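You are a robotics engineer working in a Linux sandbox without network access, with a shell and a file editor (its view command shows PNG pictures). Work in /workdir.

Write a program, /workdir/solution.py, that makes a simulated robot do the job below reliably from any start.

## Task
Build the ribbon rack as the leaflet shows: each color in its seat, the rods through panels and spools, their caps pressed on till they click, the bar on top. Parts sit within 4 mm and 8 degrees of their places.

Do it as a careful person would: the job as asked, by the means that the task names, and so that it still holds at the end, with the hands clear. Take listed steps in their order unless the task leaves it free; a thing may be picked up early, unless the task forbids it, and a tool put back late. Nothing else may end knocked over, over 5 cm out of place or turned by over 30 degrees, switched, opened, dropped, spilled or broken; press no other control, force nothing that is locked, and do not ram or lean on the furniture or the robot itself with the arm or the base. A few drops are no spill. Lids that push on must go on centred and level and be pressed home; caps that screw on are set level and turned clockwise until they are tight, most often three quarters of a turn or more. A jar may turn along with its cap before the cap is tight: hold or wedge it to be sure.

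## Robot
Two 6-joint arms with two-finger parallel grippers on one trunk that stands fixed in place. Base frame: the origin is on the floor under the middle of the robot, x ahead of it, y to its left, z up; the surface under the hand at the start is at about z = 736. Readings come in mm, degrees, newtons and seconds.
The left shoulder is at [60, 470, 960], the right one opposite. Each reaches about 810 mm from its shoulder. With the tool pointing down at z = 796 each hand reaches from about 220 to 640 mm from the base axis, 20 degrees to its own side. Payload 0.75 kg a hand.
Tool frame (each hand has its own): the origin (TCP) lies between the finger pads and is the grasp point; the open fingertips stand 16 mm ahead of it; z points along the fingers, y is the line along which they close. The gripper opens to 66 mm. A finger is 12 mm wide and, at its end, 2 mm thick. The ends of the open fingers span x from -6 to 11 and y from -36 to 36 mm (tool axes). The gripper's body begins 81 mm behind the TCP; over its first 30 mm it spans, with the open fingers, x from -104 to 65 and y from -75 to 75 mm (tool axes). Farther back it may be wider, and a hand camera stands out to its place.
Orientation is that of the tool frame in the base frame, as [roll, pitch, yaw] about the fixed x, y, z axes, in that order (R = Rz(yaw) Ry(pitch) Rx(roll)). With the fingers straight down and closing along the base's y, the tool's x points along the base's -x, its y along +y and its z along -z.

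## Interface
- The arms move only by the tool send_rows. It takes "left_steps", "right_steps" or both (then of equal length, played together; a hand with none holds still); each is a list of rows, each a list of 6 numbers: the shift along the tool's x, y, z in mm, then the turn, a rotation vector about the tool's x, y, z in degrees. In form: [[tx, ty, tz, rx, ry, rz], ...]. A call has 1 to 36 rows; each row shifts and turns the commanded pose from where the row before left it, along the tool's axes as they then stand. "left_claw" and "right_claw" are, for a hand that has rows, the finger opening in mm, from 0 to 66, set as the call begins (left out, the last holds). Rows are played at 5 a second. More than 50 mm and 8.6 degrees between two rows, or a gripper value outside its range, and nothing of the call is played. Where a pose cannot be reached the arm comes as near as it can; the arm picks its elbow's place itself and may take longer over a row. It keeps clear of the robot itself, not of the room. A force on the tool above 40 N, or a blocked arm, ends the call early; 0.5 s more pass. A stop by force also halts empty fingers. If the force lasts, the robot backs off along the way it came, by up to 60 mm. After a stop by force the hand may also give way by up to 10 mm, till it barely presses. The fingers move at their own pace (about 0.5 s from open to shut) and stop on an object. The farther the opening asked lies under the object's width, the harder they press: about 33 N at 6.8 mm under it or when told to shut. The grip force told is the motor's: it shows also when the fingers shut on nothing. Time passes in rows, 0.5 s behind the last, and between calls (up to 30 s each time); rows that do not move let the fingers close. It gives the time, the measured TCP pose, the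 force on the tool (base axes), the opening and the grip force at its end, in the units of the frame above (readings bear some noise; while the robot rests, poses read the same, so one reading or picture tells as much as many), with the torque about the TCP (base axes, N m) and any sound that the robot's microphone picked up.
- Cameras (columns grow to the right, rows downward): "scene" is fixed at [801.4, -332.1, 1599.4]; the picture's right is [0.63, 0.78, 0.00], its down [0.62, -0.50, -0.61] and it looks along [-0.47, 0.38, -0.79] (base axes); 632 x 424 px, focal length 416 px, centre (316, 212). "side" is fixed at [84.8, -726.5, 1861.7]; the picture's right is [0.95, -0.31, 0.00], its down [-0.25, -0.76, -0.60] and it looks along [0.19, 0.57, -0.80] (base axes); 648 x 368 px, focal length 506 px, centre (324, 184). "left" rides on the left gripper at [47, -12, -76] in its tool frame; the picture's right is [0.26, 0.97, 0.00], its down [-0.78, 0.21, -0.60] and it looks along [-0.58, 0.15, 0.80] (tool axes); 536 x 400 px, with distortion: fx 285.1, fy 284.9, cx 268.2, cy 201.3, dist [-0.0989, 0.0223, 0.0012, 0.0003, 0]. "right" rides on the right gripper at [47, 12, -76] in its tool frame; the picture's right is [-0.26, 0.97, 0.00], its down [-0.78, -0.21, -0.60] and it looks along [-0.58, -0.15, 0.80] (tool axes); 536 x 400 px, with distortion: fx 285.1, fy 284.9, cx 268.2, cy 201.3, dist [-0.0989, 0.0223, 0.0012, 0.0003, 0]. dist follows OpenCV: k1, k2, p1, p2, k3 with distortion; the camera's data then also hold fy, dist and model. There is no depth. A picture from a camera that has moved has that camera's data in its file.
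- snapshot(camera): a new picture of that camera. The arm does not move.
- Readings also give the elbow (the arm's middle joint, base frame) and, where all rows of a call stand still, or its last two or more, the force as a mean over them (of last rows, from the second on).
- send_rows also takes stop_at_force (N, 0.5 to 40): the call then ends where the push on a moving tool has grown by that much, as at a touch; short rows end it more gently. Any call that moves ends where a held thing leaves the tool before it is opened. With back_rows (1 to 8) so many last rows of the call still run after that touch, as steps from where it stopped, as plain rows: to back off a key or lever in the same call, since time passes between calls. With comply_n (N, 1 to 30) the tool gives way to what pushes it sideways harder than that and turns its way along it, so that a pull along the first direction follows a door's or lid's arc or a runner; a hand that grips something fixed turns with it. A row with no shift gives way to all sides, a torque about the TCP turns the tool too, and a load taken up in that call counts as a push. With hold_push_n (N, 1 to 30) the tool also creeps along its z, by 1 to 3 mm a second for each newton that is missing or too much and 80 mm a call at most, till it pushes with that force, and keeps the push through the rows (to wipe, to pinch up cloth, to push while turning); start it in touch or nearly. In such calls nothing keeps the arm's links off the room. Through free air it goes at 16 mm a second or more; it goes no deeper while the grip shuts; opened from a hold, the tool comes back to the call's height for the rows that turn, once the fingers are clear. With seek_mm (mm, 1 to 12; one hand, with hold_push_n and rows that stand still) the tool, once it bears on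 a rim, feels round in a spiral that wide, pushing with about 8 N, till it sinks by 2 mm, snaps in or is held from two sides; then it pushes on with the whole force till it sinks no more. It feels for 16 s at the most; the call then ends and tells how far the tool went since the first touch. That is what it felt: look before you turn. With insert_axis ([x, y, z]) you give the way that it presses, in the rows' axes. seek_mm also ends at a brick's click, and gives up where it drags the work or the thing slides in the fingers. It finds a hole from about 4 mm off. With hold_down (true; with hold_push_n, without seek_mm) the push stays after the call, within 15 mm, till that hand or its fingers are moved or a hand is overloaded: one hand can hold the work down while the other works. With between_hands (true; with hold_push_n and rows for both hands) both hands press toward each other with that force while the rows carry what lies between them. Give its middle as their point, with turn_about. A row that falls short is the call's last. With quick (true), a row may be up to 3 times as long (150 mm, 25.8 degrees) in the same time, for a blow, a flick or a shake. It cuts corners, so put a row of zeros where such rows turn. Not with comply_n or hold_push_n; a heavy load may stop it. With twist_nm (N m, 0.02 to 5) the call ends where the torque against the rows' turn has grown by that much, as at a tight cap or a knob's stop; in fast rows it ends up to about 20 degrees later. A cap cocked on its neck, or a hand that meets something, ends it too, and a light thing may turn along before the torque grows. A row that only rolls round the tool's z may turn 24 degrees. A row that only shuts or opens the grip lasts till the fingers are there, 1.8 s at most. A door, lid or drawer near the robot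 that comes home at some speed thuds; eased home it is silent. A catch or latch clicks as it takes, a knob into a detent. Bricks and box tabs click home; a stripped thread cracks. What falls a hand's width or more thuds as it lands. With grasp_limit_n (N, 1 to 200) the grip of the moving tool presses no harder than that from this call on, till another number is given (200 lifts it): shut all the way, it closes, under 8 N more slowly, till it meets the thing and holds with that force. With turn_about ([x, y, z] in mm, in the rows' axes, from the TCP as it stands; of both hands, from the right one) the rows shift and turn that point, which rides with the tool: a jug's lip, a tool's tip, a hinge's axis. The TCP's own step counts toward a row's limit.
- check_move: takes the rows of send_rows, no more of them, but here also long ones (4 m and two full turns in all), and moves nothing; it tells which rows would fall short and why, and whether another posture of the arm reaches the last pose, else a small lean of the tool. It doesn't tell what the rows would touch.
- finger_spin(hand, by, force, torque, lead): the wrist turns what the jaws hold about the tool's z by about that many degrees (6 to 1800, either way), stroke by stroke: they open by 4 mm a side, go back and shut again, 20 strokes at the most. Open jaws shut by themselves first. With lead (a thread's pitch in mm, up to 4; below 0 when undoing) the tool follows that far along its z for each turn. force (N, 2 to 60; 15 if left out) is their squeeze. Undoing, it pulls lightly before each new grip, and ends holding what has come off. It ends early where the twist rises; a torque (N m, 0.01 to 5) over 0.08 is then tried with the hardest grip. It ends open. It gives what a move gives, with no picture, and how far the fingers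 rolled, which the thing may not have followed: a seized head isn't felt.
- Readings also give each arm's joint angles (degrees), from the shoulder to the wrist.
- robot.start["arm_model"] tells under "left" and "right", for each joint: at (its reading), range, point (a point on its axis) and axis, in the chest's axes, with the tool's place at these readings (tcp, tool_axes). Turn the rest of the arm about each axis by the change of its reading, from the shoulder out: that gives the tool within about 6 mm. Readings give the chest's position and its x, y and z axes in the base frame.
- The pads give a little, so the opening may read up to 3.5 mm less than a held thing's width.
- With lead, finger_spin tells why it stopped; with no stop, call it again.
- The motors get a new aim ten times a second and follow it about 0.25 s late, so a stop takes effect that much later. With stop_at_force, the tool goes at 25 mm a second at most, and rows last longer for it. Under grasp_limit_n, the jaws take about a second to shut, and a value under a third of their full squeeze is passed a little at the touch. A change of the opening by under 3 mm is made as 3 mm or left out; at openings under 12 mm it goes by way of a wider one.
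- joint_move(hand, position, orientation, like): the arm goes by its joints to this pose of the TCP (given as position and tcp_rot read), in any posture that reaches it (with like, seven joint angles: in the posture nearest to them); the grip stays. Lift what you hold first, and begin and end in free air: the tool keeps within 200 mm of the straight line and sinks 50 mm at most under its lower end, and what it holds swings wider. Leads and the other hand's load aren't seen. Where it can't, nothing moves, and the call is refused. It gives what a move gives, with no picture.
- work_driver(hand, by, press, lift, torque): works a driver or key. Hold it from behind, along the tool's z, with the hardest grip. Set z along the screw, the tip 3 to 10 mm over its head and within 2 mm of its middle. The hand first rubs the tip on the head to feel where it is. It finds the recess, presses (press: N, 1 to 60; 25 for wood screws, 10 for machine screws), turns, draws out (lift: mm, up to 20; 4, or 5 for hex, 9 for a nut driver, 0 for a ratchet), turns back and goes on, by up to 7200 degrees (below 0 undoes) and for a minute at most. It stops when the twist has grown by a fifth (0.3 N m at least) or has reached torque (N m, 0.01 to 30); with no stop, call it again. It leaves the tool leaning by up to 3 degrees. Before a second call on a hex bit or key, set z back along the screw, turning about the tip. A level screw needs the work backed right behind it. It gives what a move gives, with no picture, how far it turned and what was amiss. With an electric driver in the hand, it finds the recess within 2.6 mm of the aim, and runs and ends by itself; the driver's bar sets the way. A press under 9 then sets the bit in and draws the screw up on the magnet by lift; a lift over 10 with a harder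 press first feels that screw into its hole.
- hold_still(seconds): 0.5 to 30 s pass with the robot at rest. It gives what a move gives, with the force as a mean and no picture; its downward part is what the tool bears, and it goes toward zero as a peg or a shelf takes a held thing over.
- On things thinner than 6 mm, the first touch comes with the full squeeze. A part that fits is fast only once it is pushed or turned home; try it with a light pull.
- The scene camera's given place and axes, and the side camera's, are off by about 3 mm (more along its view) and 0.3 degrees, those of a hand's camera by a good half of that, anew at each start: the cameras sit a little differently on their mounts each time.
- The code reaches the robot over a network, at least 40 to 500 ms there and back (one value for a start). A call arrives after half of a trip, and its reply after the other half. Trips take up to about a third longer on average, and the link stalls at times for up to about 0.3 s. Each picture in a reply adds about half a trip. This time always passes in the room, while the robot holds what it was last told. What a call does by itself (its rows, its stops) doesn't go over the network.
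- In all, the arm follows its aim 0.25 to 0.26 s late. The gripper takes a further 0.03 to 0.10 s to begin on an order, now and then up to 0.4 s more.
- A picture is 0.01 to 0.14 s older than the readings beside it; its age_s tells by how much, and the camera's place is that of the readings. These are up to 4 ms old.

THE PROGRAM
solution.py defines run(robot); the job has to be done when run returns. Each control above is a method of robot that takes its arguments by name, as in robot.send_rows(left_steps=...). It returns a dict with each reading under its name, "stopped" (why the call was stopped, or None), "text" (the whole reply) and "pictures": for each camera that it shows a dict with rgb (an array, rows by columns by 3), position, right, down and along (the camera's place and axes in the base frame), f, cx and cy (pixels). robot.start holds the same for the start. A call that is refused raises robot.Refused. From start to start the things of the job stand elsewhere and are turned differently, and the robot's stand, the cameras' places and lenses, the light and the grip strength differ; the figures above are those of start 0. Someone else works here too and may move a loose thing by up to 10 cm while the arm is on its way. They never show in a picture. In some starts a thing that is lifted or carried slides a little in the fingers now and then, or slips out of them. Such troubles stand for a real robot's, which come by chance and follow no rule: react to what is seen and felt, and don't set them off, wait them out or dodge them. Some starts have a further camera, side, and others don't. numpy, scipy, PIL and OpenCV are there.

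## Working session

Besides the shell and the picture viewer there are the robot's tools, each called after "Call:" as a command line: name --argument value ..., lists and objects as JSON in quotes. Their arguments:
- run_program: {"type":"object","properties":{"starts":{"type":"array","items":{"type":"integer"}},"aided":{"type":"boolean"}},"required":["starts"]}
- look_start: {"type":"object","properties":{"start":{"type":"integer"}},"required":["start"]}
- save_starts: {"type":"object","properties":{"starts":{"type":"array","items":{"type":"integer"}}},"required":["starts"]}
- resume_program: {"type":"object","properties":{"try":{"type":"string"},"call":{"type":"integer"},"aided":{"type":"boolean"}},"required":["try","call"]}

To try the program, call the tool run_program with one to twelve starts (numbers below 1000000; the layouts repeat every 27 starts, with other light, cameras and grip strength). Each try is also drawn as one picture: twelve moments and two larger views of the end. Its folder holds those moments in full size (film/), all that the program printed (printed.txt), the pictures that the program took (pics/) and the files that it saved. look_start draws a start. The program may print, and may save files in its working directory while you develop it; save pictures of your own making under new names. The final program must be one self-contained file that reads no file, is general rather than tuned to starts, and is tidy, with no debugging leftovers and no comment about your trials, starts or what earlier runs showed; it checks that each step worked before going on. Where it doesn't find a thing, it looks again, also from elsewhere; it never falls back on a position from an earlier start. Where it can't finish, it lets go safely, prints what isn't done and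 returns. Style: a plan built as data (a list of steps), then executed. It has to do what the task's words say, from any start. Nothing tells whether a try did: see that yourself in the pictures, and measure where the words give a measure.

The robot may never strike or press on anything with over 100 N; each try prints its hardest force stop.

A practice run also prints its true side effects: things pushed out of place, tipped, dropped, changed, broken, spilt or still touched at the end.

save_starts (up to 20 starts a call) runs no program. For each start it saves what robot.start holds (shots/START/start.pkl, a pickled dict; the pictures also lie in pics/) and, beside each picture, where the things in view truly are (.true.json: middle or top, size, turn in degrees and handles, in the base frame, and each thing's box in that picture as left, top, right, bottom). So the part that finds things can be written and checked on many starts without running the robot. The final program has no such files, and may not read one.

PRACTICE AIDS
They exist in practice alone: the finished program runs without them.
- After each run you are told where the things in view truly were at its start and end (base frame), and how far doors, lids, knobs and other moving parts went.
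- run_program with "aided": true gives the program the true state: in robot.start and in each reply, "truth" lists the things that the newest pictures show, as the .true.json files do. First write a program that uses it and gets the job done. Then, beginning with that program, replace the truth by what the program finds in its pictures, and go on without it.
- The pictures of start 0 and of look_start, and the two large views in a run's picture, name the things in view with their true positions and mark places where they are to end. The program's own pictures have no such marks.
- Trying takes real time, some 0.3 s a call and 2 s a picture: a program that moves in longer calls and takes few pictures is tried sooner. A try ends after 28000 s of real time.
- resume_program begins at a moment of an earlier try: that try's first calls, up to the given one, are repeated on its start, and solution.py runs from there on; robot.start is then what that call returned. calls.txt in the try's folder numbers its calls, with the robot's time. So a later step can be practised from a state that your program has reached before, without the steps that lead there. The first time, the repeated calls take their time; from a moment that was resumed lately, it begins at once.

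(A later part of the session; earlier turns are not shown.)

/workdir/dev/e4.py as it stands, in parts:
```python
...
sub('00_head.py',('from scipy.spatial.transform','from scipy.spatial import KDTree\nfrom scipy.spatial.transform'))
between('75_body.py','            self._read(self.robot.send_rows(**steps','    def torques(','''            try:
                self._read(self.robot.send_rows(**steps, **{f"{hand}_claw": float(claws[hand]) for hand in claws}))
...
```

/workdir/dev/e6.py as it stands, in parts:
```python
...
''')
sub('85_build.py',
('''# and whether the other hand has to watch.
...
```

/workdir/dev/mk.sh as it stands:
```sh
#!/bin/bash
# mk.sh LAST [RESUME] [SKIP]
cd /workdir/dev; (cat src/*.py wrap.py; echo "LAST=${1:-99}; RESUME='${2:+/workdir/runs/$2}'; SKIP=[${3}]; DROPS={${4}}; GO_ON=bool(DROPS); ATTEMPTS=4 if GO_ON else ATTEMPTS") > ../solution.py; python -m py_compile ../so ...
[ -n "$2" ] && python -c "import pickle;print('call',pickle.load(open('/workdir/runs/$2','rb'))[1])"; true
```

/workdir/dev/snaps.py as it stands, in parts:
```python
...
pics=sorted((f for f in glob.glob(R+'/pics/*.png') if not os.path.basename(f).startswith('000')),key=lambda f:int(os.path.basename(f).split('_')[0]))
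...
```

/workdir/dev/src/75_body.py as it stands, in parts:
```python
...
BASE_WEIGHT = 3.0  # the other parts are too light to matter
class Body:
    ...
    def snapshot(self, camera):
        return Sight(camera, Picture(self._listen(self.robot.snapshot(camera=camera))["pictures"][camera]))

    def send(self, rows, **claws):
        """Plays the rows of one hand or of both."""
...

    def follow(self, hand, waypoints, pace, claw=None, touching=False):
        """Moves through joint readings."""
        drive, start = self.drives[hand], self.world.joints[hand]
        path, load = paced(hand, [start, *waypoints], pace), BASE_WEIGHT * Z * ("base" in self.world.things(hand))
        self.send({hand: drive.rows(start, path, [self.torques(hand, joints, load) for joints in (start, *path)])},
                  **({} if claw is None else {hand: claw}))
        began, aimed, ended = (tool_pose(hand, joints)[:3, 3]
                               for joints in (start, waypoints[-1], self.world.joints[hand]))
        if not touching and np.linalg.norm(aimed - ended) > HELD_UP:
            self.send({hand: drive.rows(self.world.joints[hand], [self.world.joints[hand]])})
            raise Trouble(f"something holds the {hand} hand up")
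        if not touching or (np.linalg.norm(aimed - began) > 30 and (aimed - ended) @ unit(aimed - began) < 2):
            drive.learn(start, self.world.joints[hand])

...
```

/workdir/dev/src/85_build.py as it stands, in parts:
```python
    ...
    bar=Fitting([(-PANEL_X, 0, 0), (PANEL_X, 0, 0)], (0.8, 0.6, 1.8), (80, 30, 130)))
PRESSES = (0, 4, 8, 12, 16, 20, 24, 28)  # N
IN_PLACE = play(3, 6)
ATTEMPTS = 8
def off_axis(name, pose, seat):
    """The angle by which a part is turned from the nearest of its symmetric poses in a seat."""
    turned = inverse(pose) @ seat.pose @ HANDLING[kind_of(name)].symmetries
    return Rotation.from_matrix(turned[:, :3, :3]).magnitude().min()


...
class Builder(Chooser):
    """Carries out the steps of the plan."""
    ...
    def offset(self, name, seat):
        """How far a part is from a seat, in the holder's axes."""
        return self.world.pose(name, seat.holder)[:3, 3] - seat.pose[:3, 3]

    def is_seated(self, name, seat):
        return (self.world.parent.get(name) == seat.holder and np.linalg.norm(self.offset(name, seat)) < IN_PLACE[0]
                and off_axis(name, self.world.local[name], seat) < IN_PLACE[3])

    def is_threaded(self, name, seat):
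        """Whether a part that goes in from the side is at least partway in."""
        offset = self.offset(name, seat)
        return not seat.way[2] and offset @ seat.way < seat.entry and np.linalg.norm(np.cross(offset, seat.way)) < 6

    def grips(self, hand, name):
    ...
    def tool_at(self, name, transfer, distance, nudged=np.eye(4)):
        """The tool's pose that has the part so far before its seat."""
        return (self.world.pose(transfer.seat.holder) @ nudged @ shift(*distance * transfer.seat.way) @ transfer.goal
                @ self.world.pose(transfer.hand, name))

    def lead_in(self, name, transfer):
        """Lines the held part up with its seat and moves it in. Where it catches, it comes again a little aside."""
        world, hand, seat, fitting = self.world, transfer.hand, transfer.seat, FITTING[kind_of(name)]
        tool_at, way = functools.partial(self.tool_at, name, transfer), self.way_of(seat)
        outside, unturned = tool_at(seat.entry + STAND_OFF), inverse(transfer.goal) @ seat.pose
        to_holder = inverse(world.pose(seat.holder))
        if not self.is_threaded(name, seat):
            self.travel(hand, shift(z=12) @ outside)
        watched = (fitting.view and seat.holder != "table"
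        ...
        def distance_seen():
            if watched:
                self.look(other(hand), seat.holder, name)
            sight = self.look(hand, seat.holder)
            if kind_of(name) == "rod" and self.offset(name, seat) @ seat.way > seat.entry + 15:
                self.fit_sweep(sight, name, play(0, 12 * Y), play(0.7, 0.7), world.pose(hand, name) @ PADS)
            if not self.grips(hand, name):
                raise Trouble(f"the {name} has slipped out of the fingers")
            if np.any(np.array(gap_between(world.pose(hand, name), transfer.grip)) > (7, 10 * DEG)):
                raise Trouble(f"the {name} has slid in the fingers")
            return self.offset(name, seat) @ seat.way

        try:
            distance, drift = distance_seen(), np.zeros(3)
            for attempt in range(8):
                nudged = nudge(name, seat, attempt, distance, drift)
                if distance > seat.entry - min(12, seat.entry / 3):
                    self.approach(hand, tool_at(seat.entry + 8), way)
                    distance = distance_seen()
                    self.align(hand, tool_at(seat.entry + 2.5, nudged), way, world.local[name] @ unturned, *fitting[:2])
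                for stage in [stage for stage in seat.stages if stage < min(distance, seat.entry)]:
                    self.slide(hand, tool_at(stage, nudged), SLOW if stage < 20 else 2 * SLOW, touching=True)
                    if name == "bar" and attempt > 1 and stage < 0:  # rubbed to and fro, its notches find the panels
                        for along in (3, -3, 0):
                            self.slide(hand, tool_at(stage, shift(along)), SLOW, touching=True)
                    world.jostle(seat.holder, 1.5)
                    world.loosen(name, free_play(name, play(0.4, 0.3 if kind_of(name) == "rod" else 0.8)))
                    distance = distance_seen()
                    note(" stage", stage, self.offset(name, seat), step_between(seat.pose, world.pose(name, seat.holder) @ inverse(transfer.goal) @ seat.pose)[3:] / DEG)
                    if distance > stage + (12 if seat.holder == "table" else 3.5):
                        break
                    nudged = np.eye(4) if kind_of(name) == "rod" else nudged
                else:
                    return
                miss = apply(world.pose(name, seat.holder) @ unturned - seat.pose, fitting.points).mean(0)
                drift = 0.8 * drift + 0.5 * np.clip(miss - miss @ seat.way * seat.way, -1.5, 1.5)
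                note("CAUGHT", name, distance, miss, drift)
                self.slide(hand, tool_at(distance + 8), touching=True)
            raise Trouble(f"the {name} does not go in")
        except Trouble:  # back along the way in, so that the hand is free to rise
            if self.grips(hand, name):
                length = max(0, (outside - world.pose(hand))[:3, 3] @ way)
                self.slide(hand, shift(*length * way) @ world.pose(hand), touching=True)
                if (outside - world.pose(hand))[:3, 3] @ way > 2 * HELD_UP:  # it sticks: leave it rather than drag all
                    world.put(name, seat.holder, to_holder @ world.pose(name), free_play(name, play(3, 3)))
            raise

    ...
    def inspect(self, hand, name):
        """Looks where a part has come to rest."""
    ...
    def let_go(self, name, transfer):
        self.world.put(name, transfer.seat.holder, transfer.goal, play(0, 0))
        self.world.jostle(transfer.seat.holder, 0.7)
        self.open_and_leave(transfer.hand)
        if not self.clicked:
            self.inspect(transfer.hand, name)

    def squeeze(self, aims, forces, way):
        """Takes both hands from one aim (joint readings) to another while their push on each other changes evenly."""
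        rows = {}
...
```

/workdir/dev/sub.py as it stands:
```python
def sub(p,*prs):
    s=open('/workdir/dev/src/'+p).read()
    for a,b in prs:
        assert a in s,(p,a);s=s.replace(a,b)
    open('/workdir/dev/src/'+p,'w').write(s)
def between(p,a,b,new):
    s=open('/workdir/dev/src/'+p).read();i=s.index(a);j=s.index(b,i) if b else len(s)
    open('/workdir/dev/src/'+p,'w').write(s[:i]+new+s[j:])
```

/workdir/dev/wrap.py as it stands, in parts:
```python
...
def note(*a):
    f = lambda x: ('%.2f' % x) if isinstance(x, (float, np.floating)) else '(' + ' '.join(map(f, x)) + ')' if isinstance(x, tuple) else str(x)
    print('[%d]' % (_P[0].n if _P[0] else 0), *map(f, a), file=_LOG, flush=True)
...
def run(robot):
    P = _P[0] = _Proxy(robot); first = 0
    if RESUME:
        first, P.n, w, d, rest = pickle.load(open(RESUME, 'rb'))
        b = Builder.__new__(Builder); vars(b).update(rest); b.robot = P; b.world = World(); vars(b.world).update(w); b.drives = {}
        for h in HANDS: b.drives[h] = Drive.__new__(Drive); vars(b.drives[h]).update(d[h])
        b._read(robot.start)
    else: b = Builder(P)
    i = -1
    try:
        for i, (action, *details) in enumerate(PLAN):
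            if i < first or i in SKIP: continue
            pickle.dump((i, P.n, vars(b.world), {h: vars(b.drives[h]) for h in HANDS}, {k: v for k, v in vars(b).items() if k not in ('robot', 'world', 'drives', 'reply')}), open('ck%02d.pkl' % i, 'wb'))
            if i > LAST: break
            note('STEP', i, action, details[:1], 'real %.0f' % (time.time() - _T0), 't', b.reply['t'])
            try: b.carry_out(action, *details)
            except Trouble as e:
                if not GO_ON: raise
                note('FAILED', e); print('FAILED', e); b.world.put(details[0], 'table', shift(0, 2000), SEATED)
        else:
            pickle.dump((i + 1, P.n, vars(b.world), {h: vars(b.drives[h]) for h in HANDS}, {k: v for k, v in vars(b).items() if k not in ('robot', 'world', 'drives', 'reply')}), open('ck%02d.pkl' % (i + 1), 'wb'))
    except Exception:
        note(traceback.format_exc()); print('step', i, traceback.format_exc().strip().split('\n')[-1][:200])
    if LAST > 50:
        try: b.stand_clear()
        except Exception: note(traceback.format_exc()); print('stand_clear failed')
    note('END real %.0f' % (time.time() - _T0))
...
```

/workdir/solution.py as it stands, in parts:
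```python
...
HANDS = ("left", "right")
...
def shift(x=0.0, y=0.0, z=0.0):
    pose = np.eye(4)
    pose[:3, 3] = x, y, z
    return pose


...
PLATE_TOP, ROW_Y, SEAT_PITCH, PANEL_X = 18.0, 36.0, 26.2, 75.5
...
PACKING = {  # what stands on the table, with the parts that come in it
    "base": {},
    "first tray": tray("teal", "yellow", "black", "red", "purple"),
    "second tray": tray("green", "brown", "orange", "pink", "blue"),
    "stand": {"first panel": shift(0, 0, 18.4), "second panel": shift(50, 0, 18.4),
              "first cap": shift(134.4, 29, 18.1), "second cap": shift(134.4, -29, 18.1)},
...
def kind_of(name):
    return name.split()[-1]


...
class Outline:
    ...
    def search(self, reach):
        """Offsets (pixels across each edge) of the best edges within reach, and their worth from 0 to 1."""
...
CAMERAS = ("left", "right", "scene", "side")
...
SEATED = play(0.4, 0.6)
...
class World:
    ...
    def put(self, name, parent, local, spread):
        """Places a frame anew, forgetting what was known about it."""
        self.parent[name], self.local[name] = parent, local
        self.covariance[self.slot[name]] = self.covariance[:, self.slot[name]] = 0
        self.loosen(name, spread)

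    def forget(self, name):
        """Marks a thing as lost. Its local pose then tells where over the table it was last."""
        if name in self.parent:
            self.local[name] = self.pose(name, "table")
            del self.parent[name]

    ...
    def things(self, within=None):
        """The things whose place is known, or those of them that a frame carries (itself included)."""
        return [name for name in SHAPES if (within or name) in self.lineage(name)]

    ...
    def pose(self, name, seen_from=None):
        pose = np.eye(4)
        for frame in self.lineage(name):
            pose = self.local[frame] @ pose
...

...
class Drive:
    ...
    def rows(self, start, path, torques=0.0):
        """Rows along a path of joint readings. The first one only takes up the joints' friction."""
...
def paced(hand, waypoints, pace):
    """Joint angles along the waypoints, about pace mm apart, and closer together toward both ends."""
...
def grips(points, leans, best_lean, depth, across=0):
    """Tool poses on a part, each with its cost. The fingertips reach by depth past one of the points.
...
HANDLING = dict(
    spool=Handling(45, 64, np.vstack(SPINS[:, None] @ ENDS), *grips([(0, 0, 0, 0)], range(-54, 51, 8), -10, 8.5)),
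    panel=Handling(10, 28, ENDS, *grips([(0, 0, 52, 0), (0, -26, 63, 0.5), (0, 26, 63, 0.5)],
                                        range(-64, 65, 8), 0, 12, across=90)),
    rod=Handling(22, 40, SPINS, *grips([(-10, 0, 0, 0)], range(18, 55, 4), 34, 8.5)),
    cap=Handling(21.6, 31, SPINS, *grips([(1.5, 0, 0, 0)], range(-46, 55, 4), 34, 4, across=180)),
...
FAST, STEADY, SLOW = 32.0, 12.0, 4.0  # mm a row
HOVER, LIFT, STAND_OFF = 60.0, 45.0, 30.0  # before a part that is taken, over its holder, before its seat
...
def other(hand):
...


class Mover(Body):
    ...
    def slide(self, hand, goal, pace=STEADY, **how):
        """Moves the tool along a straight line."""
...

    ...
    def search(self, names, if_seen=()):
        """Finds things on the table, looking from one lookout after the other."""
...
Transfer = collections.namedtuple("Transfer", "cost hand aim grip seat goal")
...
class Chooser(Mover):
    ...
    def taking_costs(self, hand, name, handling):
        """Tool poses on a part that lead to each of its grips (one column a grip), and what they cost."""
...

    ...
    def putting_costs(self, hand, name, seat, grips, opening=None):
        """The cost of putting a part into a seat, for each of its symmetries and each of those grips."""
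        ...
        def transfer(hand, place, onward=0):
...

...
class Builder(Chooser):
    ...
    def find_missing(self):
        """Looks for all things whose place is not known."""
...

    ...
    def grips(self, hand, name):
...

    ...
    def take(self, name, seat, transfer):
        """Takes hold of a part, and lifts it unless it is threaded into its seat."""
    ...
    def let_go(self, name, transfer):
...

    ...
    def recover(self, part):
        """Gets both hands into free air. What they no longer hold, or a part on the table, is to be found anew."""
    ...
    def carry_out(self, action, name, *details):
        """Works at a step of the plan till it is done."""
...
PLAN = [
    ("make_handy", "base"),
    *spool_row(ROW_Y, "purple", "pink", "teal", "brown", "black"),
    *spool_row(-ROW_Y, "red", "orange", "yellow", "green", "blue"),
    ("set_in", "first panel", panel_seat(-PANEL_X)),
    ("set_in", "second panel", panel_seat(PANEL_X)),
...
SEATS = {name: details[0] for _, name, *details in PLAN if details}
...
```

View /workdir/v/a.png

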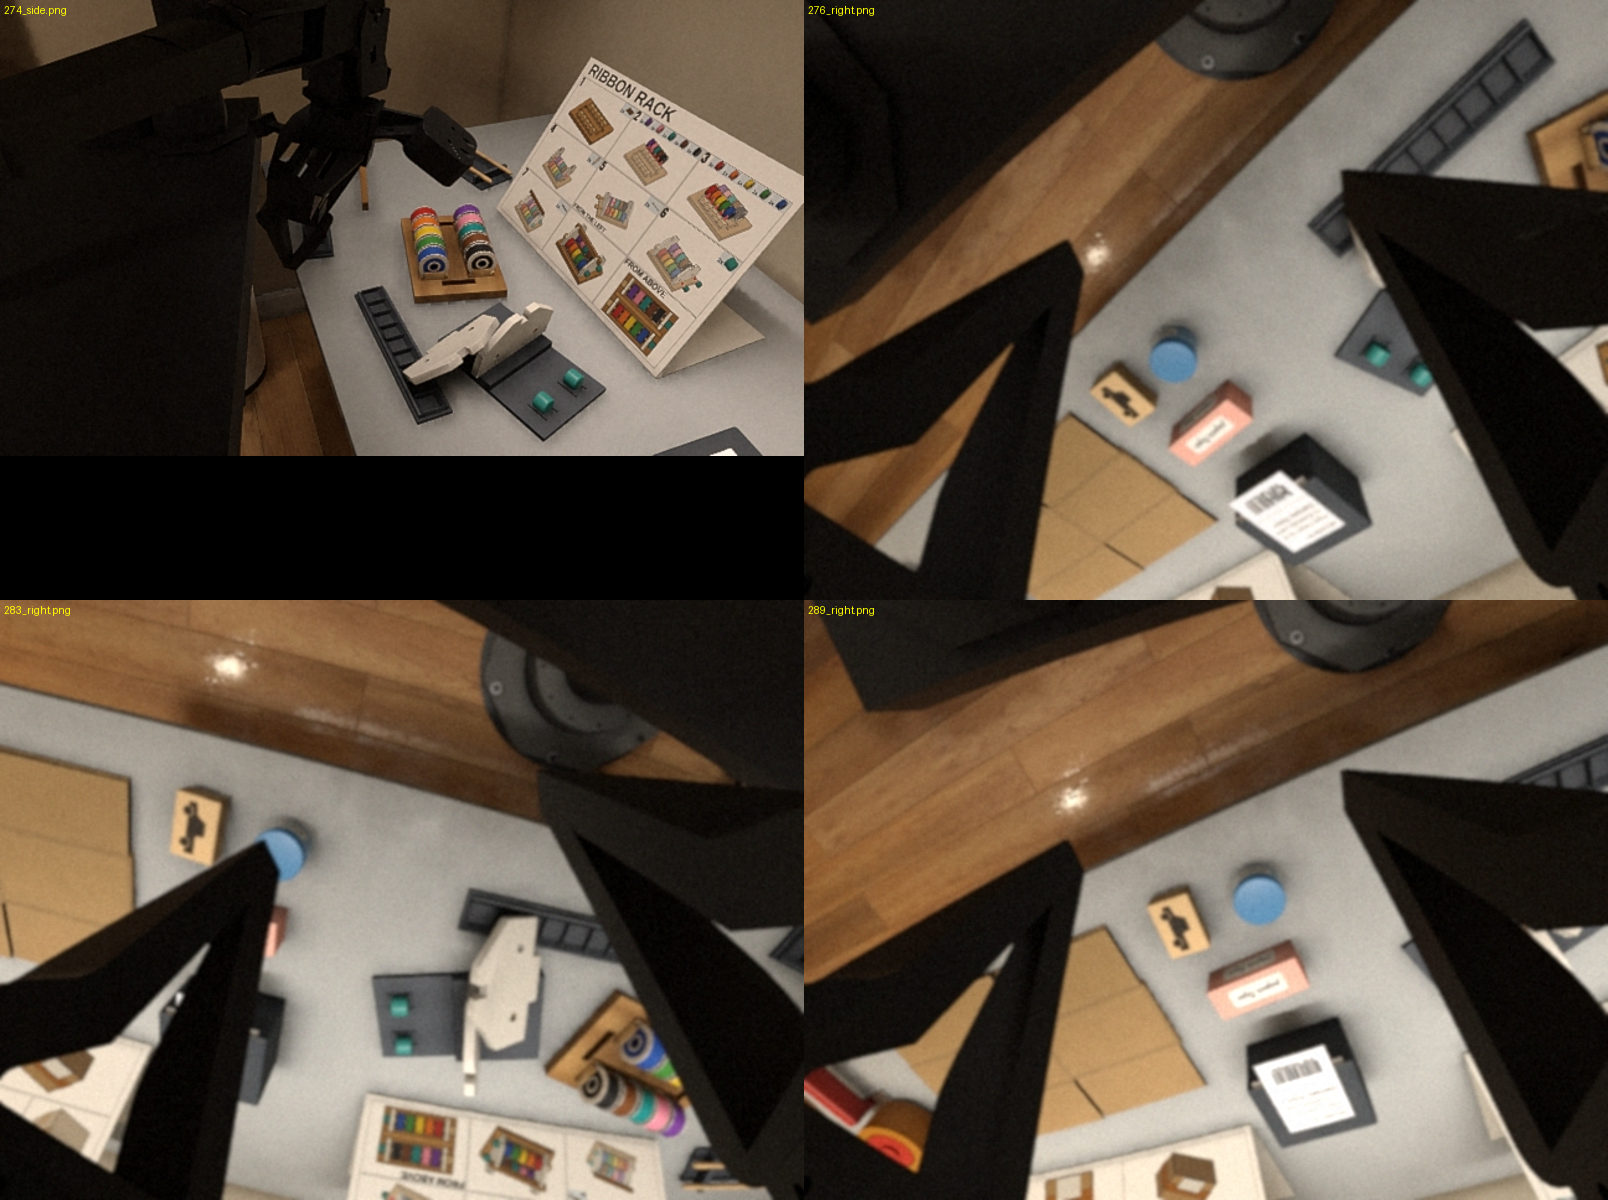

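```bash
cd /workdir/dev && python - <<'E'
s=open('wrap.py').read()
s=s.replace('''    if RESUME:
        first, P.n''','''    if 'fresh' in RESUME:
        _, first, n, *lost = RESUME.split(':'); first = int(first); P.n = int(n); pics = {}
        for c in CAMERAS:
            try: pics.update(P.snapshot(camera=c)['pictures'])
            except Exception: P.n -= 1
        P.start = dict(robot.start, pictures=pics); b = Builder(P)
        for h in HANDS: b.slide(h, shift(z=max(1, 950 - b.world.pose(h)[2, 3])) @ b.world.pose(h), touching=True)
        for _, name, *details in PLAN[1:first]: b.world.put(name, 'base', details[0].pose, SEATED)
        for name in lost: b.world.put(name, 'table', shift(0, 2000), SEATED)
        b.search(['base', 'bar'] + ['stand', 'cradle'] * (first < 14), if_seen=['printer', 'stand', 'first tray', 'second tray', 'cradle'])
        for name in PACKING:
            if name not in b.world.parent: b.world.put(name, 'table', shift(0, 2000), SEATED)
        for name in lost: b.world.put(name, 'stand', PACKING['stand'][name], SEATED); b.world.forget(name)
    elif RESUME:
        first, P.n''')
open('wrap.py','w').write(s)
E
PYTHONPATH=. python - <<'E'
from sub import *
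sub('75_body.py',('''    def follow(self, hand, waypoints, pace, claw=None, touching=False):
        """Moves through joint readings."""
        drive, start = self.drives[hand], self.world.joints[hand]
        path, load = paced(hand, [start, *waypoints], pace), BASE_WEIGHT * Z * ("base" in self.world.things(hand))
        self.send({hand: drive.rows(start, path, [self.torques(hand, joints, load) for joints in (start, *path)])},
                  **({} if claw is None else {hand: claw}))
''','''    def follow(self, hand, waypoints, pace, claw=None, touching=False, push=0):
        """Moves through joint readings, and builds up a push on the way."""
        drive, start = self.drives[hand], self.world.joints[hand]
        path, load = paced(hand, [start, *waypoints], pace), BASE_WEIGHT * Z * ("base" in self.world.things(hand))
        forces = np.linspace(load, load + push, len(path) + 1)
        torques = [self.torques(hand, joints, force) for joints, force in zip((start, *path), forces)]
        self.send({hand: drive.rows(start, path, torques)}, **({} if claw is None else {hand: claw}))
'''))
sub('85_build.py',('''                    if name == "bar" and attempt > 1 and stage < 0:  # rubbed to and fro, its notches find the panels
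                        for along in (3, -3, 0):
                            self.slide(hand, tool_at(stage, shift(along)), SLOW, touching=True)
''','''                    if name == "bar" and seat.holder == "base" and stage < 0:
                        self.rub_in(name, transfer)
'''),('''    def lead_in(self''','''    def rub_in(self, name, transfer):
        """Presses the bar down and pushes it to and fro, so that both its notches find the panels."""
        along = self.world.pose(transfer.seat.holder)[:3, 0]
        for side in (1, -1, 1, 0):
            self.slide(transfer.hand, self.tool_at(name, transfer, 0, shift(1.5 * side)), SLOW / 4, touching=True,
                       push=RUB_ALONG * side * along - RUB_DOWN * abs(side) * Z)
            note(" rub", side, self.offset(name, transfer.seat))

    def lead_in(self'''),
('''PRESSES = (0, 4, 8, 12, 16, 20, 24, 28)  # N
''','''PRESSES, RUB_DOWN, RUB_ALONG = (0, 4, 8, 12, 16, 20, 24, 28), 2.0, 2.5  # N
'''),
('''    def is_seated(self''','''    def distance(self, name, seat):
        """How far a part still has to go into a seat; for the bar, its higher end."""
        raised = PANEL_X * abs(self.world.pose(name)[2, 0]) if name == "bar" else 0
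        return self.offset(name, seat) @ seat.way + raised

    def is_seated(self'''),
('''            return self.offset(name, seat) @ seat.way

        try:''','''            return self.distance(name, seat)

        try:'''),
('''self.offset(name, seat) @ seat.way > seat.entry + 15''','''self.distance(name, seat) > seat.entry + 15'''))
E
./mk.sh 99 fresh:17:479 2>/dev/null; tail -1 ../solution.py; sed -n 476,481p ../runs/053_start131/calls.txt; python snaps.py 053_start131 455 482
```

```text
LAST=99; RESUME='/workdir/runs/fresh:17:479'; SKIP=[]; DROPS={}; GO_ON=bool(DROPS); ATTEMPTS=4 if GO_ON else ATTEMPTS
476 844.8 s send_rows
477 847.2 s send_rows
478 849.6 s send_rows
479 849.7 s snapshot
480 854.9 s send_rows
481 859.7 s send_rows
461 820s 508_l; 463 823s 510_l; 468 831s 516_l; 470 836s 518_l; 472 838s 520_l; 475 843s 523_l; 479 850s 527_l; 482 860s 530_r
```

Call:
resume_program --try "053_start131" --call 479 --aided true

```text
start 131: the program ran to its end; ended at 1038 s after 85 calls; force stops 0; side effects: none; picture: runs/054_start131/film.png
truly, at the start (base frame, mm): oak rack base middle [427.0, -42.0, 755.0], turned 94.0 degrees; red ribbon spool middle [363.0, 159.0, 768.0], turned -164.0 degrees; orange ribbon spool middle [304.0, -292.0, 768.0], turned -178.0 degrees; yellow ribbon spool middle [334.0, 259.0, 768.0], turned -164.0 degrees; green ribbon spool middle [300.0, -188.0, 768.0], turned -178.0 degrees; blue ribbon spool middle [308.0, -396.0, 768.0], turned -178.0 degrees; purple ribbon spool middle [378.0, 109.0, 768.0], turned -164.0 degrees; pink ribbon spool middle [306.0, -344.0, 768.0], turned -178.0 degrees; teal ribbon spool middle [320.0, 309.0, 768.0], turned -164.0 degrees; brown ribbon spool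 middle [302.0, -240.0, 768.0], turned -178.0 degrees; black ribbon spool middle [349.0, 209.0, 768.0], turned -164.0 degrees; white end panel middle [426.0, -231.0, 791.0], turned -77.0 degrees; white end panel middle [437.0, -280.0, 791.0], turned -77.0 degrees; wooden rod middle [481.0, 252.0, 759.0], turned 177.0 degrees; wooden rod middle [533.0, 250.0, 759.0], turned 177.0 degrees; oak tie bar middle [591.0, -12.0, 748.0], turned 97.0 degrees
truly, at the end (base frame, mm): oak rack base middle [427.0, -43.0, 755.0], turned 94.0 degrees; red ribbon spool middle [388.0, 7.0, 780.0], turned 4.0 degrees; orange ribbon spool middle [390.0, -20.0, 780.0], turned -176.0 degrees; yellow ribbon spool middle [390.0, -45.0, 780.0], turned 4.0 degrees; green ribbon spool middle [394.0, -71.0, 780.0], turned 4.0 degrees; blue ribbon spool middle [396.0, -98.0, 780.0], turned 4.0 degrees; purple ribbon spool middle [460.0, 12.0, 780.0], turned 4.0 degrees; pink ribbon spool middle [462.0, -15.0, 780.0], turned 4.0 degrees; teal ribbon spool middle [462.0, -41.0, 781.0], turned 4.0 degrees; brown ribbon spool middle [465.0, -66.0, 780.0], turned 4.0 degrees; black ribbon spool middle [467.0, -93.0, 780.0], turned 4.0 degrees; white end panel middle [432.0, -118.0, 791.0], turned -86.0 degrees; white end panel middle [421.0, 32.0, 791.0], turned 94.0 degrees; wooden rod middle [391.0, -42.0, 780.0], turned -176.0 degrees; wooden rod middle [462.0, -37.0, 780.0], turned -176.0 degrees; oak tie bar middle [427.0, -44.0, 828.0], turned 94.0 degrees
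```

```bash
cd /workdir/runs && grep -E "choice|CAUGHT|TROUBLE|stage|watch|grasp|in hand|align|rub|seated|Error" 054_start131/log.txt | cut -c1-150 | head -70; grep -B8 -A6 "rub 0" 054_start131/log.txt | cut -c1-200 | head -30
```

```text
[529] choice 0.15 right base [ 0.   0.  79.6] lean 8.00
[535]   align [0.36 1.73 1.34] [-0.36 -1.73  1.34]
[536]   align [0.1  0.98 0.54] [ 0.1  -0.98  0.54]
[537] grasp bar 11.20 25.10
[539] in hand [-0.09 -0.15 -0.22 -0.31  0.08  0.13]
[540] watch [ 90  35 190] 0.60
[547]   align [0.82 1.23 0.37] [-0.82  0.84 -0.24]
[548]   align [0.15 0.34 1.16] [0.15 0.12 1.15]
[551]  stage 8 [ 1.33 -0.7   7.07] [-0.48  0.03 -0.15]
[553]  rub 1 [ 1.17 -0.26  0.42]
[554]  rub -1 [-2.81 -1.02  1.01]
[555]  rub 1 [ 2.93 -0.16  0.51]
[556]  rub 0 [ 0.81 -0.36  0.7 ]
[558]  stage -0.50 [ 0.95 -0.4   0.57] [-0.36 -0.3   0.09]
[562] seated bar [ 0.07 -0.15  0.05] 0.50 (0.91 0.67) (0.49 0.98)
[552]   mv r [427.1 -42.2 841.1] dq [ 0.19  0.58  0.41 -0.32 -1.33 -0.01] short [ 0.02  0.3  -0.39 -0.11  0.   -0.01] F [-0.6, -1.4, 4.7] w 11.20
[553]   mv r [427.9 -42.6 841.1] dq [-0.09  0.02  0.04 -0.09 -0.13 -0.15] short [ 0.02  0.05 -0.02 -0.19 -0.    0.05] F [4.0, 7.6, 4.7] w 11.20
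[553]  rub 1 [ 1.17 -0.26  0.42]
[554]   mv r [426.9 -38.7 841.7] dq [ 0.25  0.53 -0.93 -0.23  0.4   0.34] short [-0.12  0.13 -0.05 -0.13  0.04 -0.16] F [-2.2, -7.1, 3.9] w 11.20
[554]  rub -1 [-2.81 -1.02  1.01]
[555]   mv r [428.2 -44.4 841.2] dq [-0.35 -0.36  0.86 -0.08 -0.37 -0.44] short [ 0.19  0.32 -0.52 -0.29  0.2   0.46] F [1.7, 5.9, 1.5] w 11.20
[555]  rub 1 [ 2.93 -0.16  0.51]
[556]   mv r [427.8 -42.3 841.4] dq [ 0.31  0.55 -0.96 -0.32  0.4   0.61] short [ 0.11  0.32 -0.49 -0.22  0.25  0.41] F [-6.1, -8.9, 1.5] w 11.20
[556]  rub 0 [ 0.81 -0.36  0.7 ]
[557]    pursue base [0.54 0.54] 0.86 [-0.03 -0.06 -0.1  -0.    0.01  0.08]
[557]    pursue bar [0.79 0.79 0.  ] 0.81 [-0.21 -0.31 -0.34 -0.01  0.25  0.14]
[558]    pursue bar [0.86 0.86 0.  ] 0.56 [ 0.02  0.07 -0.2   0.42  0.21 -0.24]
[558]    pursue base [0.77 0.77] 0.34 [-0.03  0.42 -0.21 -0.02  0.06 -0.08]
[558]  stage -0.50 [ 0.95 -0.4   0.57] [-0.36 -0.3   0.09]
[560]   mv r [427.3 -52.9 898. ] dq [-0.66 -4.91 -2.55 -0.22  7.49  0.2 ] short [ 0.14  0.09 -0.61 -0.12  0.24  0.2 ] F [1.0, 0.8, -3.5] w 22.20
```

```bash
cd /workdir/dev && cat > exp_bar.py <<'E'

_sc = Builder.stand_clear
def _exp(b):
    global nudge
    keep = nudge; seat = SEATS['bar']
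    for k, bias in enumerate(BIASES):
        nudge = lambda name, s, attempt, d, drift: shift(bias) if attempt == 0 else keep(name, s, attempt, d, drift)
        try:
            b.find_missing()
            H = HANDLING['bar']; best = []
            for hand in HANDS:
                aims, tk = b.taking_costs(hand, 'bar', H); pt = b.putting_costs(hand, 'bar', seat, H.grips)
                xs = np.repeat([-80, -46, -23, 0, 23, 46, 80], 17)
                c = tk.min(0) + pt.min(0) + H.grip_costs + 5 * (np.abs(xs) != (23, 46)[k // 2 % 2]); i = c.argmin()
                best.append(Transfer(c[i] + 6 * (hand != HANDS[k // 4 % 2]), hand, aims[tk[:, i].argmin(), i], H.grips[i], seat, seat.pose @ H.symmetries[pt[:, i].argmin()]))
            t = min(best, key=lambda t: t.cost); note('EXP', bias, t.hand, t.cost, t.grip[0, 3])
            if b.world.parent['bar'] not in HANDS: b.take('bar', seat, t)
            b.lead_in('bar', t); b.let_go('bar', t)
            g = lambda n: [x['centre'] for x in b.robot.truth if n in x['name']]
            note('EXP result', b.is_seated('bar', seat), g('tie bar'), g('rack base'))
        except Trouble as e:
            note('EXP TROUBLE', e); b.recover('bar'); b.carry_out('set_in', 'bar', seat)
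    _sc(b)
Builder.stand_clear = _exp
E
./mk.sh 99 054_start131/ck18.pkl; (cat exp_bar.py; echo "BIASES=[2.5,-2.5]*4") >> ../solution.py
```

```text
call 562
```

Call:
resume_program --try "054_start131" --call 562 --aided true

```text
start 131: the program ran to its end; ended at 1669 s after 446 calls; force stops 0; side effects: rack rail is still touched; picture: runs/055_start131/film.png
truly, at the start (base frame, mm): oak rack base middle [427.0, -42.0, 755.0], turned 94.0 degrees; red ribbon spool middle [363.0, 159.0, 768.0], turned -164.0 degrees; orange ribbon spool middle [304.0, -292.0, 768.0], turned -178.0 degrees; yellow ribbon spool middle [334.0, 259.0, 768.0], turned -164.0 degrees; green ribbon spool middle [300.0, -188.0, 768.0], turned -178.0 degrees; blue ribbon spool middle [308.0, -396.0, 768.0], turned -178.0 degrees; purple ribbon spool middle [378.0, 109.0, 768.0], turned -164.0 degrees; pink ribbon spool middle [306.0, -344.0, 768.0], turned -178.0 degrees; teal ribbon spool middle [320.0, 309.0, 768.0], turned -164.0 degrees; brown ribbon spool middle [302.0, -240.0, 768.0], turned -178.0 degrees; black ribbon spool middle [349.0, 209.0, 768.0], turned -164.0 degrees; white end panel middle [426.0, -231.0, 791.0], turned -77.0 degrees; white end panel middle [437.0, -280.0, 791.0], turned -77.0 degrees; wooden rod middle [481.0, 252.0, 759.0], turned 177.0 degrees; wooden rod middle [533.0, 250.0, 759.0], turned 177.0 degrees; oak tie bar middle [591.0, -12.0, 748.0], turned 97.0 degrees
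truly, at the end (base frame, mm): oak rack base middle [428.0, -44.0, 755.0], turned 94.0 degrees; red ribbon spool middle [389.0, 6.0, 780.0], turned -87.0 degrees; orange ribbon spool middle [390.0, -19.0, 782.0], turned -164.0 degrees; yellow ribbon spool middle [393.0, -44.0, 784.0], turned -7.0 degrees; green ribbon spool middle [395.0, -70.0, 786.0], turned -70.0 degrees; blue ribbon spool middle [397.0, -96.0, 788.0], turned -74.0 degrees; purple ribbon spool middle [460.0, 11.0, 780.0], turned -172.0 degrees; pink ribbon spool middle [462.0, -13.0, 782.0], turned -162.0 degrees; teal ribbon spool middle [464.0, -39.0, 784.0], turned -75.0 degrees; brown ribbon spool middle [467.0, -65.0, 787.0], turned -73.0 degrees; black ribbon spool middle [469.0, -91.0, 789.0], turned -152.0 degrees; white end panel middle [436.0, -120.0, 805.0], turned -85.0 degrees; white end panel middle [423.0, 28.0, 792.0], turned 94.0 degrees; wooden rod middle [393.0, -43.0, 787.0], turned -145.0 degrees; wooden rod middle [465.0, -38.0, 787.0], turned -144.0 degrees; oak tie bar middle [411.0, -36.0, 889.0], turned 94.0 degrees
Trouble with the bar: something is in the left hand's way
Trouble with the bar: something is in the left hand's way
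Trouble with the bar: something is in the left hand's way
Trouble with the bar: the bar has slid in the fingers
Trouble with the bar: the bar does not go in
Trouble with the bar: the bar has slid in the fingers
Trouble with the bar: the bar has slid in the fingers
Trouble with the bar: the bar does not go in
stand_clear failed
```

```bash
cd /workdir/runs && grep -E "EXP|CAUGHT|TROUBLE|stage|in hand|rub|seated|Error" 055_start131/log.txt | cut -c1-130 | head -90
```

```text
[562] EXP 2.50 left 0.70 -25.22
[573] in hand [ 0.07 -0.49  0.41 -1.77 -0.56 -0.91]
[585]  stage 8 [ 3.25 -0.39  7.7 ] [ 0.25 -0.69 -0.04]
[587]  rub 1 [5.93 0.18 6.75]
[588]  rub -1 [-0.52  0.63  6.29]
[589]  rub 1 [ 3.66 -0.46  0.76]
[590]  rub 0 [-0.   -0.31  0.54]
[592]  stage -0.50 [ 0.14 -0.05  0.76] [0.19 0.18 0.41]
[596] seated bar [ 0.11 -0.01  0.33] 0.73 (0.88 0.74) (0.52 1.00)
[596] EXP result True [[427.0, -43.0, 828.0]] [[427.0, -43.0, 755.0]]
[596] EXP -2.50 left 0.69 -25.22
[606] in hand [ 0.16 -0.47 -0.41 -0.12 -2.04 -0.99]
[614] EXP TROUBLE the bar has slid in the fingers
[628] TROUBLE something is in the left hand's way
[642] TROUBLE something is in the left hand's way
[657] TROUBLE something is in the left hand's way
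[672] TROUBLE the bar has slid in the fingers
[688]  stage 8 [ 1.73  1.4  18.08] [-0.42 -3.34  1.14]
[688] CAUGHT bar 22.48 [ 1.73  1.4  18.08] [0.75 0.7  0.  ]
[699]  stage 8 [ 3.15 -0.14 20.4 ] [ 0.37 -1.9  -0.14]
[699] CAUGHT bar 22.91 [ 3.15 -0.14 20.4 ] [1.35 0.49 0.  ]
[709]  stage 8 [ 3.22 -0.09 20.57] [ 0.42 -1.73 -0.48]
[709] CAUGHT bar 22.85 [ 3.22 -0.09 20.57] [1.83 0.35 0.  ]
[722]  stage 8 [ 1.58  1.82 21.53] [ 0.49 -1.25 -0.01]
[722] CAUGHT bar 23.18 [ 1.58  1.82 21.53] [2.21 1.03 0.  ]
[735]  stage 8 [-0.59  2.74 18.19] [-0.   -2.73  0.7 ]
[735] CAUGHT bar 21.78 [-0.59  2.74 18.19] [1.48 1.57 0.  ]
[748]  stage 8 [ 5.23 -0.83 23.86] [ 0.44  0.67 -1.65]
[748] CAUGHT bar 24.75 [ 5.23 -0.83 23.86] [1.93 0.84 0.  ]
[759]  stage 8 [ 2.92 -1.05 24.84] [ 0.67 -0.13 -1.4 ]
[759] CAUGHT bar 25.00 [ 2.92 -1.05 24.84] [2.3  0.15 0.  ]
[770]  stage 8 [ 5.32 -1.01 24.59] [ 0.64 -0.68 -1.1 ]
[770] CAUGHT bar 25.48 [ 5.32 -1.01 24.59] [ 2.59 -0.38  0.  ]
[772] TROUBLE the bar does not go in
[791]  stage 8 [ 4.7   1.11 24.71] [ 0.55 -0.77 -0.97]
[791] CAUGHT bar 25.73 [ 4.7   1.11 24.71] [0.75 0.55 0.  ]
[802]  stage 8 [ 2.41  0.08 24.2 ] [ 0.24 -0.67 -0.33]
[802] CAUGHT bar 25.09 [ 2.41  0.08 24.2 ] [1.35 0.48 0.  ]
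[815]  stage 8 [ 2.63  0.71 24.08] [ 0.63 -0.85  0.13]
[815] CAUGHT bar 25.19 [ 2.63  0.71 24.08] [1.83 0.74 0.  ]
[828]  stage 8 [ 2.73  0.34 23.92] [ 0.63 -1.03 -0.62]
[828] CAUGHT bar 25.28 [ 2.73  0.34 23.92] [2.21 0.76 0.  ]
[838]  stage 8 [ 4.9  -1.66 23.34] [ 0.31 -1.06 -0.6 ]
[838] CAUGHT bar 24.74 [ 4.9  -1.66 23.34] [ 2.52 -0.14  0.  ]
[846]  stage 8 [ 1.26  1.14 23.29] [ 0.23 -0.93 -0.18]
[846] CAUGHT bar 24.51 [ 1.26  1.14 23.29] [2.65 0.46 0.  ]
[856]  stage 8 [-1.59 -0.46 22.63] [-0.17 -0.89  0.32]
[856] CAUGHT bar 23.80 [-1.59 -0.46 22.63] [1.37 0.14 0.  ]
[870] TROUBLE the bar has slid in the fingers
[886]  stage 8 [ 0.17  0.75 21.56] [-0.11 -0.77 -0.08]
[886] CAUGHT bar 22.57 [ 0.17  0.75 21.56] [0.08 0.38 0.  ]
[895]  stage 8 [ 2.99  0.03 21.28] [-0.09 -0.95 -0.12]
[895] CAUGHT bar 22.52 [ 2.99  0.03 21.28] [0.82 0.31 0.  ]
[903]  stage 8 [ 2.58  0.42 20.39] [ 0.6  -1.42 -0.26]
[903] CAUGHT bar 22.27 [ 2.58  0.42 20.39] [1.4  0.46 0.  ]
[911]  stage 8 [ 1.51  0.53 20.14] [ 0.59 -1.22 -0.54]
[911] CAUGHT bar 21.74 [ 1.51  0.53 20.14] [1.87 0.63 0.  ]
[924] TROUBLE the bar has slid in the fingers
[940]  stage 8 [ 1.15 -0.6  22.69] [ 0.35 -1.77 -1.04]
[940] CAUGHT bar 25.02 [ 1.15 -0.6  22.69] [ 0.58 -0.3   0.  ]
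[949]  stage 8 [ 3.49  0.69 22.47] [ 0.88 -1.54  0.11]
[949] CAUGHT bar 24.50 [ 3.49  0.69 22.47] [1.21 0.1  0.  ]
[958]  stage 8 [ 4.17 -0.64 22.36] [ 0.68 -1.41 -0.14]
[958] CAUGHT bar 24.22 [ 4.17 -0.64 22.36] [ 1.72 -0.24  0.  ]
[969]  stage 8 [ 2.4   0.8  22.32] [ 0.47 -1.5  -0.28]
[969] CAUGHT bar 24.29 [ 2.4   0.8  22.32] [2.12 0.21 0.  ]
[978]  stage 8 [ 2.13 -0.15 22.06] [ 0.55 -1.16 -0.07]
[978] CAUGHT bar 23.59 [ 2.13 -0.15 22.06] [2.45 0.09 0.  ]
[986]  stage 8 [ 1.79  0.76 21.5 ] [ 0.3  -1.48 -0.26]
[986] CAUGHT bar 23.45 [ 1.79  0.76 21.5 ] [2.71 0.46 0.  ]
[994]  stage 8 [-1.22 -0.03 21.44] [ 0.51 -1.17  0.04]
[994] CAUGHT bar 22.98 [-1.22 -0.03 21.44] [1.56 0.35 0.  ]
[1003]  stage 8 [ 2.62 -0.46 21.5 ] [ 0.56 -1.06 -0.37]
[1003] CAUGHT bar 22.89 [ 2.62 -0.46 21.5 ] [2.   0.05 0.  ]
[1005] TROUBLE the bar does not go in
    note('EXP TROUBLE', e); b.recover('bar'); b.carry_out('set_in', 'bar', seat)
```

```bash
cd /workdir/dev && PYTHONPATH=. python - <<'E'
from sub import *
sub('85_build.py',('''        return (self.world.parent.get(name) == seat.holder and np.linalg.norm(self.offset(name, seat)) < IN_PLACE[0]
                and off_axis(name, self.world.local[name], seat) < IN_PLACE[3])
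''','''        return (self.world.parent.get(name) == seat.holder
                and max(np.linalg.norm(self.offset(name, seat)), self.distance(name, seat)) < IN_PLACE[0]
                and off_axis(name, self.world.local[name], seat) < IN_PLACE[3])
'''),('''        """Whether a part that goes in from the side is at least partway in."""
        offset = self.offset(name, seat)
        return not seat.way[2] and offset @ seat.way < seat.entry and np.linalg.norm(np.cross(offset, seat.way)) < 6
''','''        """Whether a rod, a cap or the bar is partway in, so that lifting it would take a panel along."""
        return (kind_of(name) in ("rod", "cap", "bar") and seat.holder == "base"
                and self.distance(name, seat) < seat.entry - 3 * seat.way[2]
                and np.linalg.norm(np.cross(self.offset(name, seat), seat.way)) < 7)
'''),('''        except Trouble:  # back along the way in, so that the hand is free to rise
            if self.grips(hand, name):
                length = max(0, (outside - world.pose(hand))[:3, 3] @ way)
                self.slide(hand, shift(*length * way) @ world.pose(hand), touching=True)
''','''        except Trouble:  # back along the way in, so that the hand is free to rise
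            if self.grips(hand, name):
                length = max(0, (outside - world.pose(hand))[:3, 3] @ way)
                if name != "bar" or length < STAND_OFF + 5:
                    self.slide(hand, shift(*length * way) @ world.pose(hand), touching=True)
'''),('''                self.slide(hand, tool_at(distance + 8), touching=True)
''','''                self.slide(hand, tool_at(self.offset(name, seat) @ seat.way + 8), touching=True)
'''),('''        if not self.clicked:
            self.inspect(transfer.hand, name)
''','''        if not self.clicked:
            self.inspect(transfer.hand, name)
        if name == "bar" and transfer.seat.holder == "base":  # a raised end shows best from the side
            self.inspect(other(transfer.hand), name)
'''))
E
python - <<'E'
s=open('/workdir/dev/exp_bar.py').read()
s=s.replace("""            if b.world.parent['bar'] not in HANDS: b.take('bar', seat, t)
""","""            if b.world.parent['bar'] not in HANDS: b.take('bar', seat, t)
            b.slide(t.hand, b.tool_at('bar', t, 10), SLOW, touching=True); b.slide(t.hand, b.tool_at('bar', t, 10, shift(bias)), SLOW, touching=True)
""")
open('/workdir/dev/exp_bar.py','w').write(s)
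E
./mk.sh 99 054_start131/ck18.pkl; (cat exp_bar.py; echo "BIASES=[2.5,-2.5]*4") >> ../solution.py
```

```text
call 562
```

Call:
resume_program --try "054_start131" --call 562 --aided true

```text
start 131: the program ran to its end; ended at 1470 s after 274 calls; force stops 0; side effects: none; picture: runs/056_start131/film.png
truly, at the start (base frame, mm): oak rack base middle [427.0, -42.0, 755.0], turned 94.0 degrees; red ribbon spool middle [363.0, 159.0, 768.0], turned -164.0 degrees; orange ribbon spool middle [304.0, -292.0, 768.0], turned -178.0 degrees; yellow ribbon spool middle [334.0, 259.0, 768.0], turned -164.0 degrees; green ribbon spool middle [300.0, -188.0, 768.0], turned -178.0 degrees; blue ribbon spool middle [308.0, -396.0, 768.0], turned -178.0 degrees; purple ribbon spool middle [378.0, 109.0, 768.0], turned -164.0 degrees; pink ribbon spool middle [306.0, -344.0, 768.0], turned -178.0 degrees; teal ribbon spool middle [320.0, 309.0, 768.0], turned -164.0 degrees; brown ribbon spool middle [302.0, -240.0, 768.0], turned -178.0 degrees; black ribbon spool middle [349.0, 209.0, 768.0], turned -164.0 degrees; white end panel middle [426.0, -231.0, 791.0], turned -77.0 degrees; white end panel middle [437.0, -280.0, 791.0], turned -77.0 degrees; wooden rod middle [481.0, 252.0, 759.0], turned 177.0 degrees; wooden rod middle [533.0, 250.0, 759.0], turned 177.0 degrees; oak tie bar middle [591.0, -12.0, 748.0], turned 97.0 degrees
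truly, at the end (base frame, mm): oak rack base middle [427.0, -43.0, 755.0], turned 94.0 degrees; red ribbon spool middle [388.0, 7.0, 780.0], turned 4.0 degrees; orange ribbon spool middle [390.0, -20.0, 780.0], turned -176.0 degrees; yellow ribbon spool middle [390.0, -45.0, 780.0], turned 4.0 degrees; green ribbon spool middle [394.0, -71.0, 780.0], turned 4.0 degrees; blue ribbon spool middle [396.0, -98.0, 780.0], turned 4.0 degrees; purple ribbon spool middle [460.0, 12.0, 780.0], turned 4.0 degrees; pink ribbon spool middle [462.0, -15.0, 780.0], turned 4.0 degrees; teal ribbon spool middle [463.0, -41.0, 781.0], turned 4.0 degrees; brown ribbon spool middle [466.0, -66.0, 780.0], turned 4.0 degrees; black ribbon spool middle [468.0, -93.0, 780.0], turned 4.0 degrees; white end panel middle [432.0, -118.0, 791.0], turned -86.0 degrees; white end panel middle [421.0, 32.0, 791.0], turned 94.0 degrees; wooden rod middle [391.0, -41.0, 780.0], turned -175.0 degrees; wooden rod middle [462.0, -36.0, 780.0], turned -176.0 degrees; oak tie bar middle [427.0, -42.0, 828.0], turned 94.0 degrees
```

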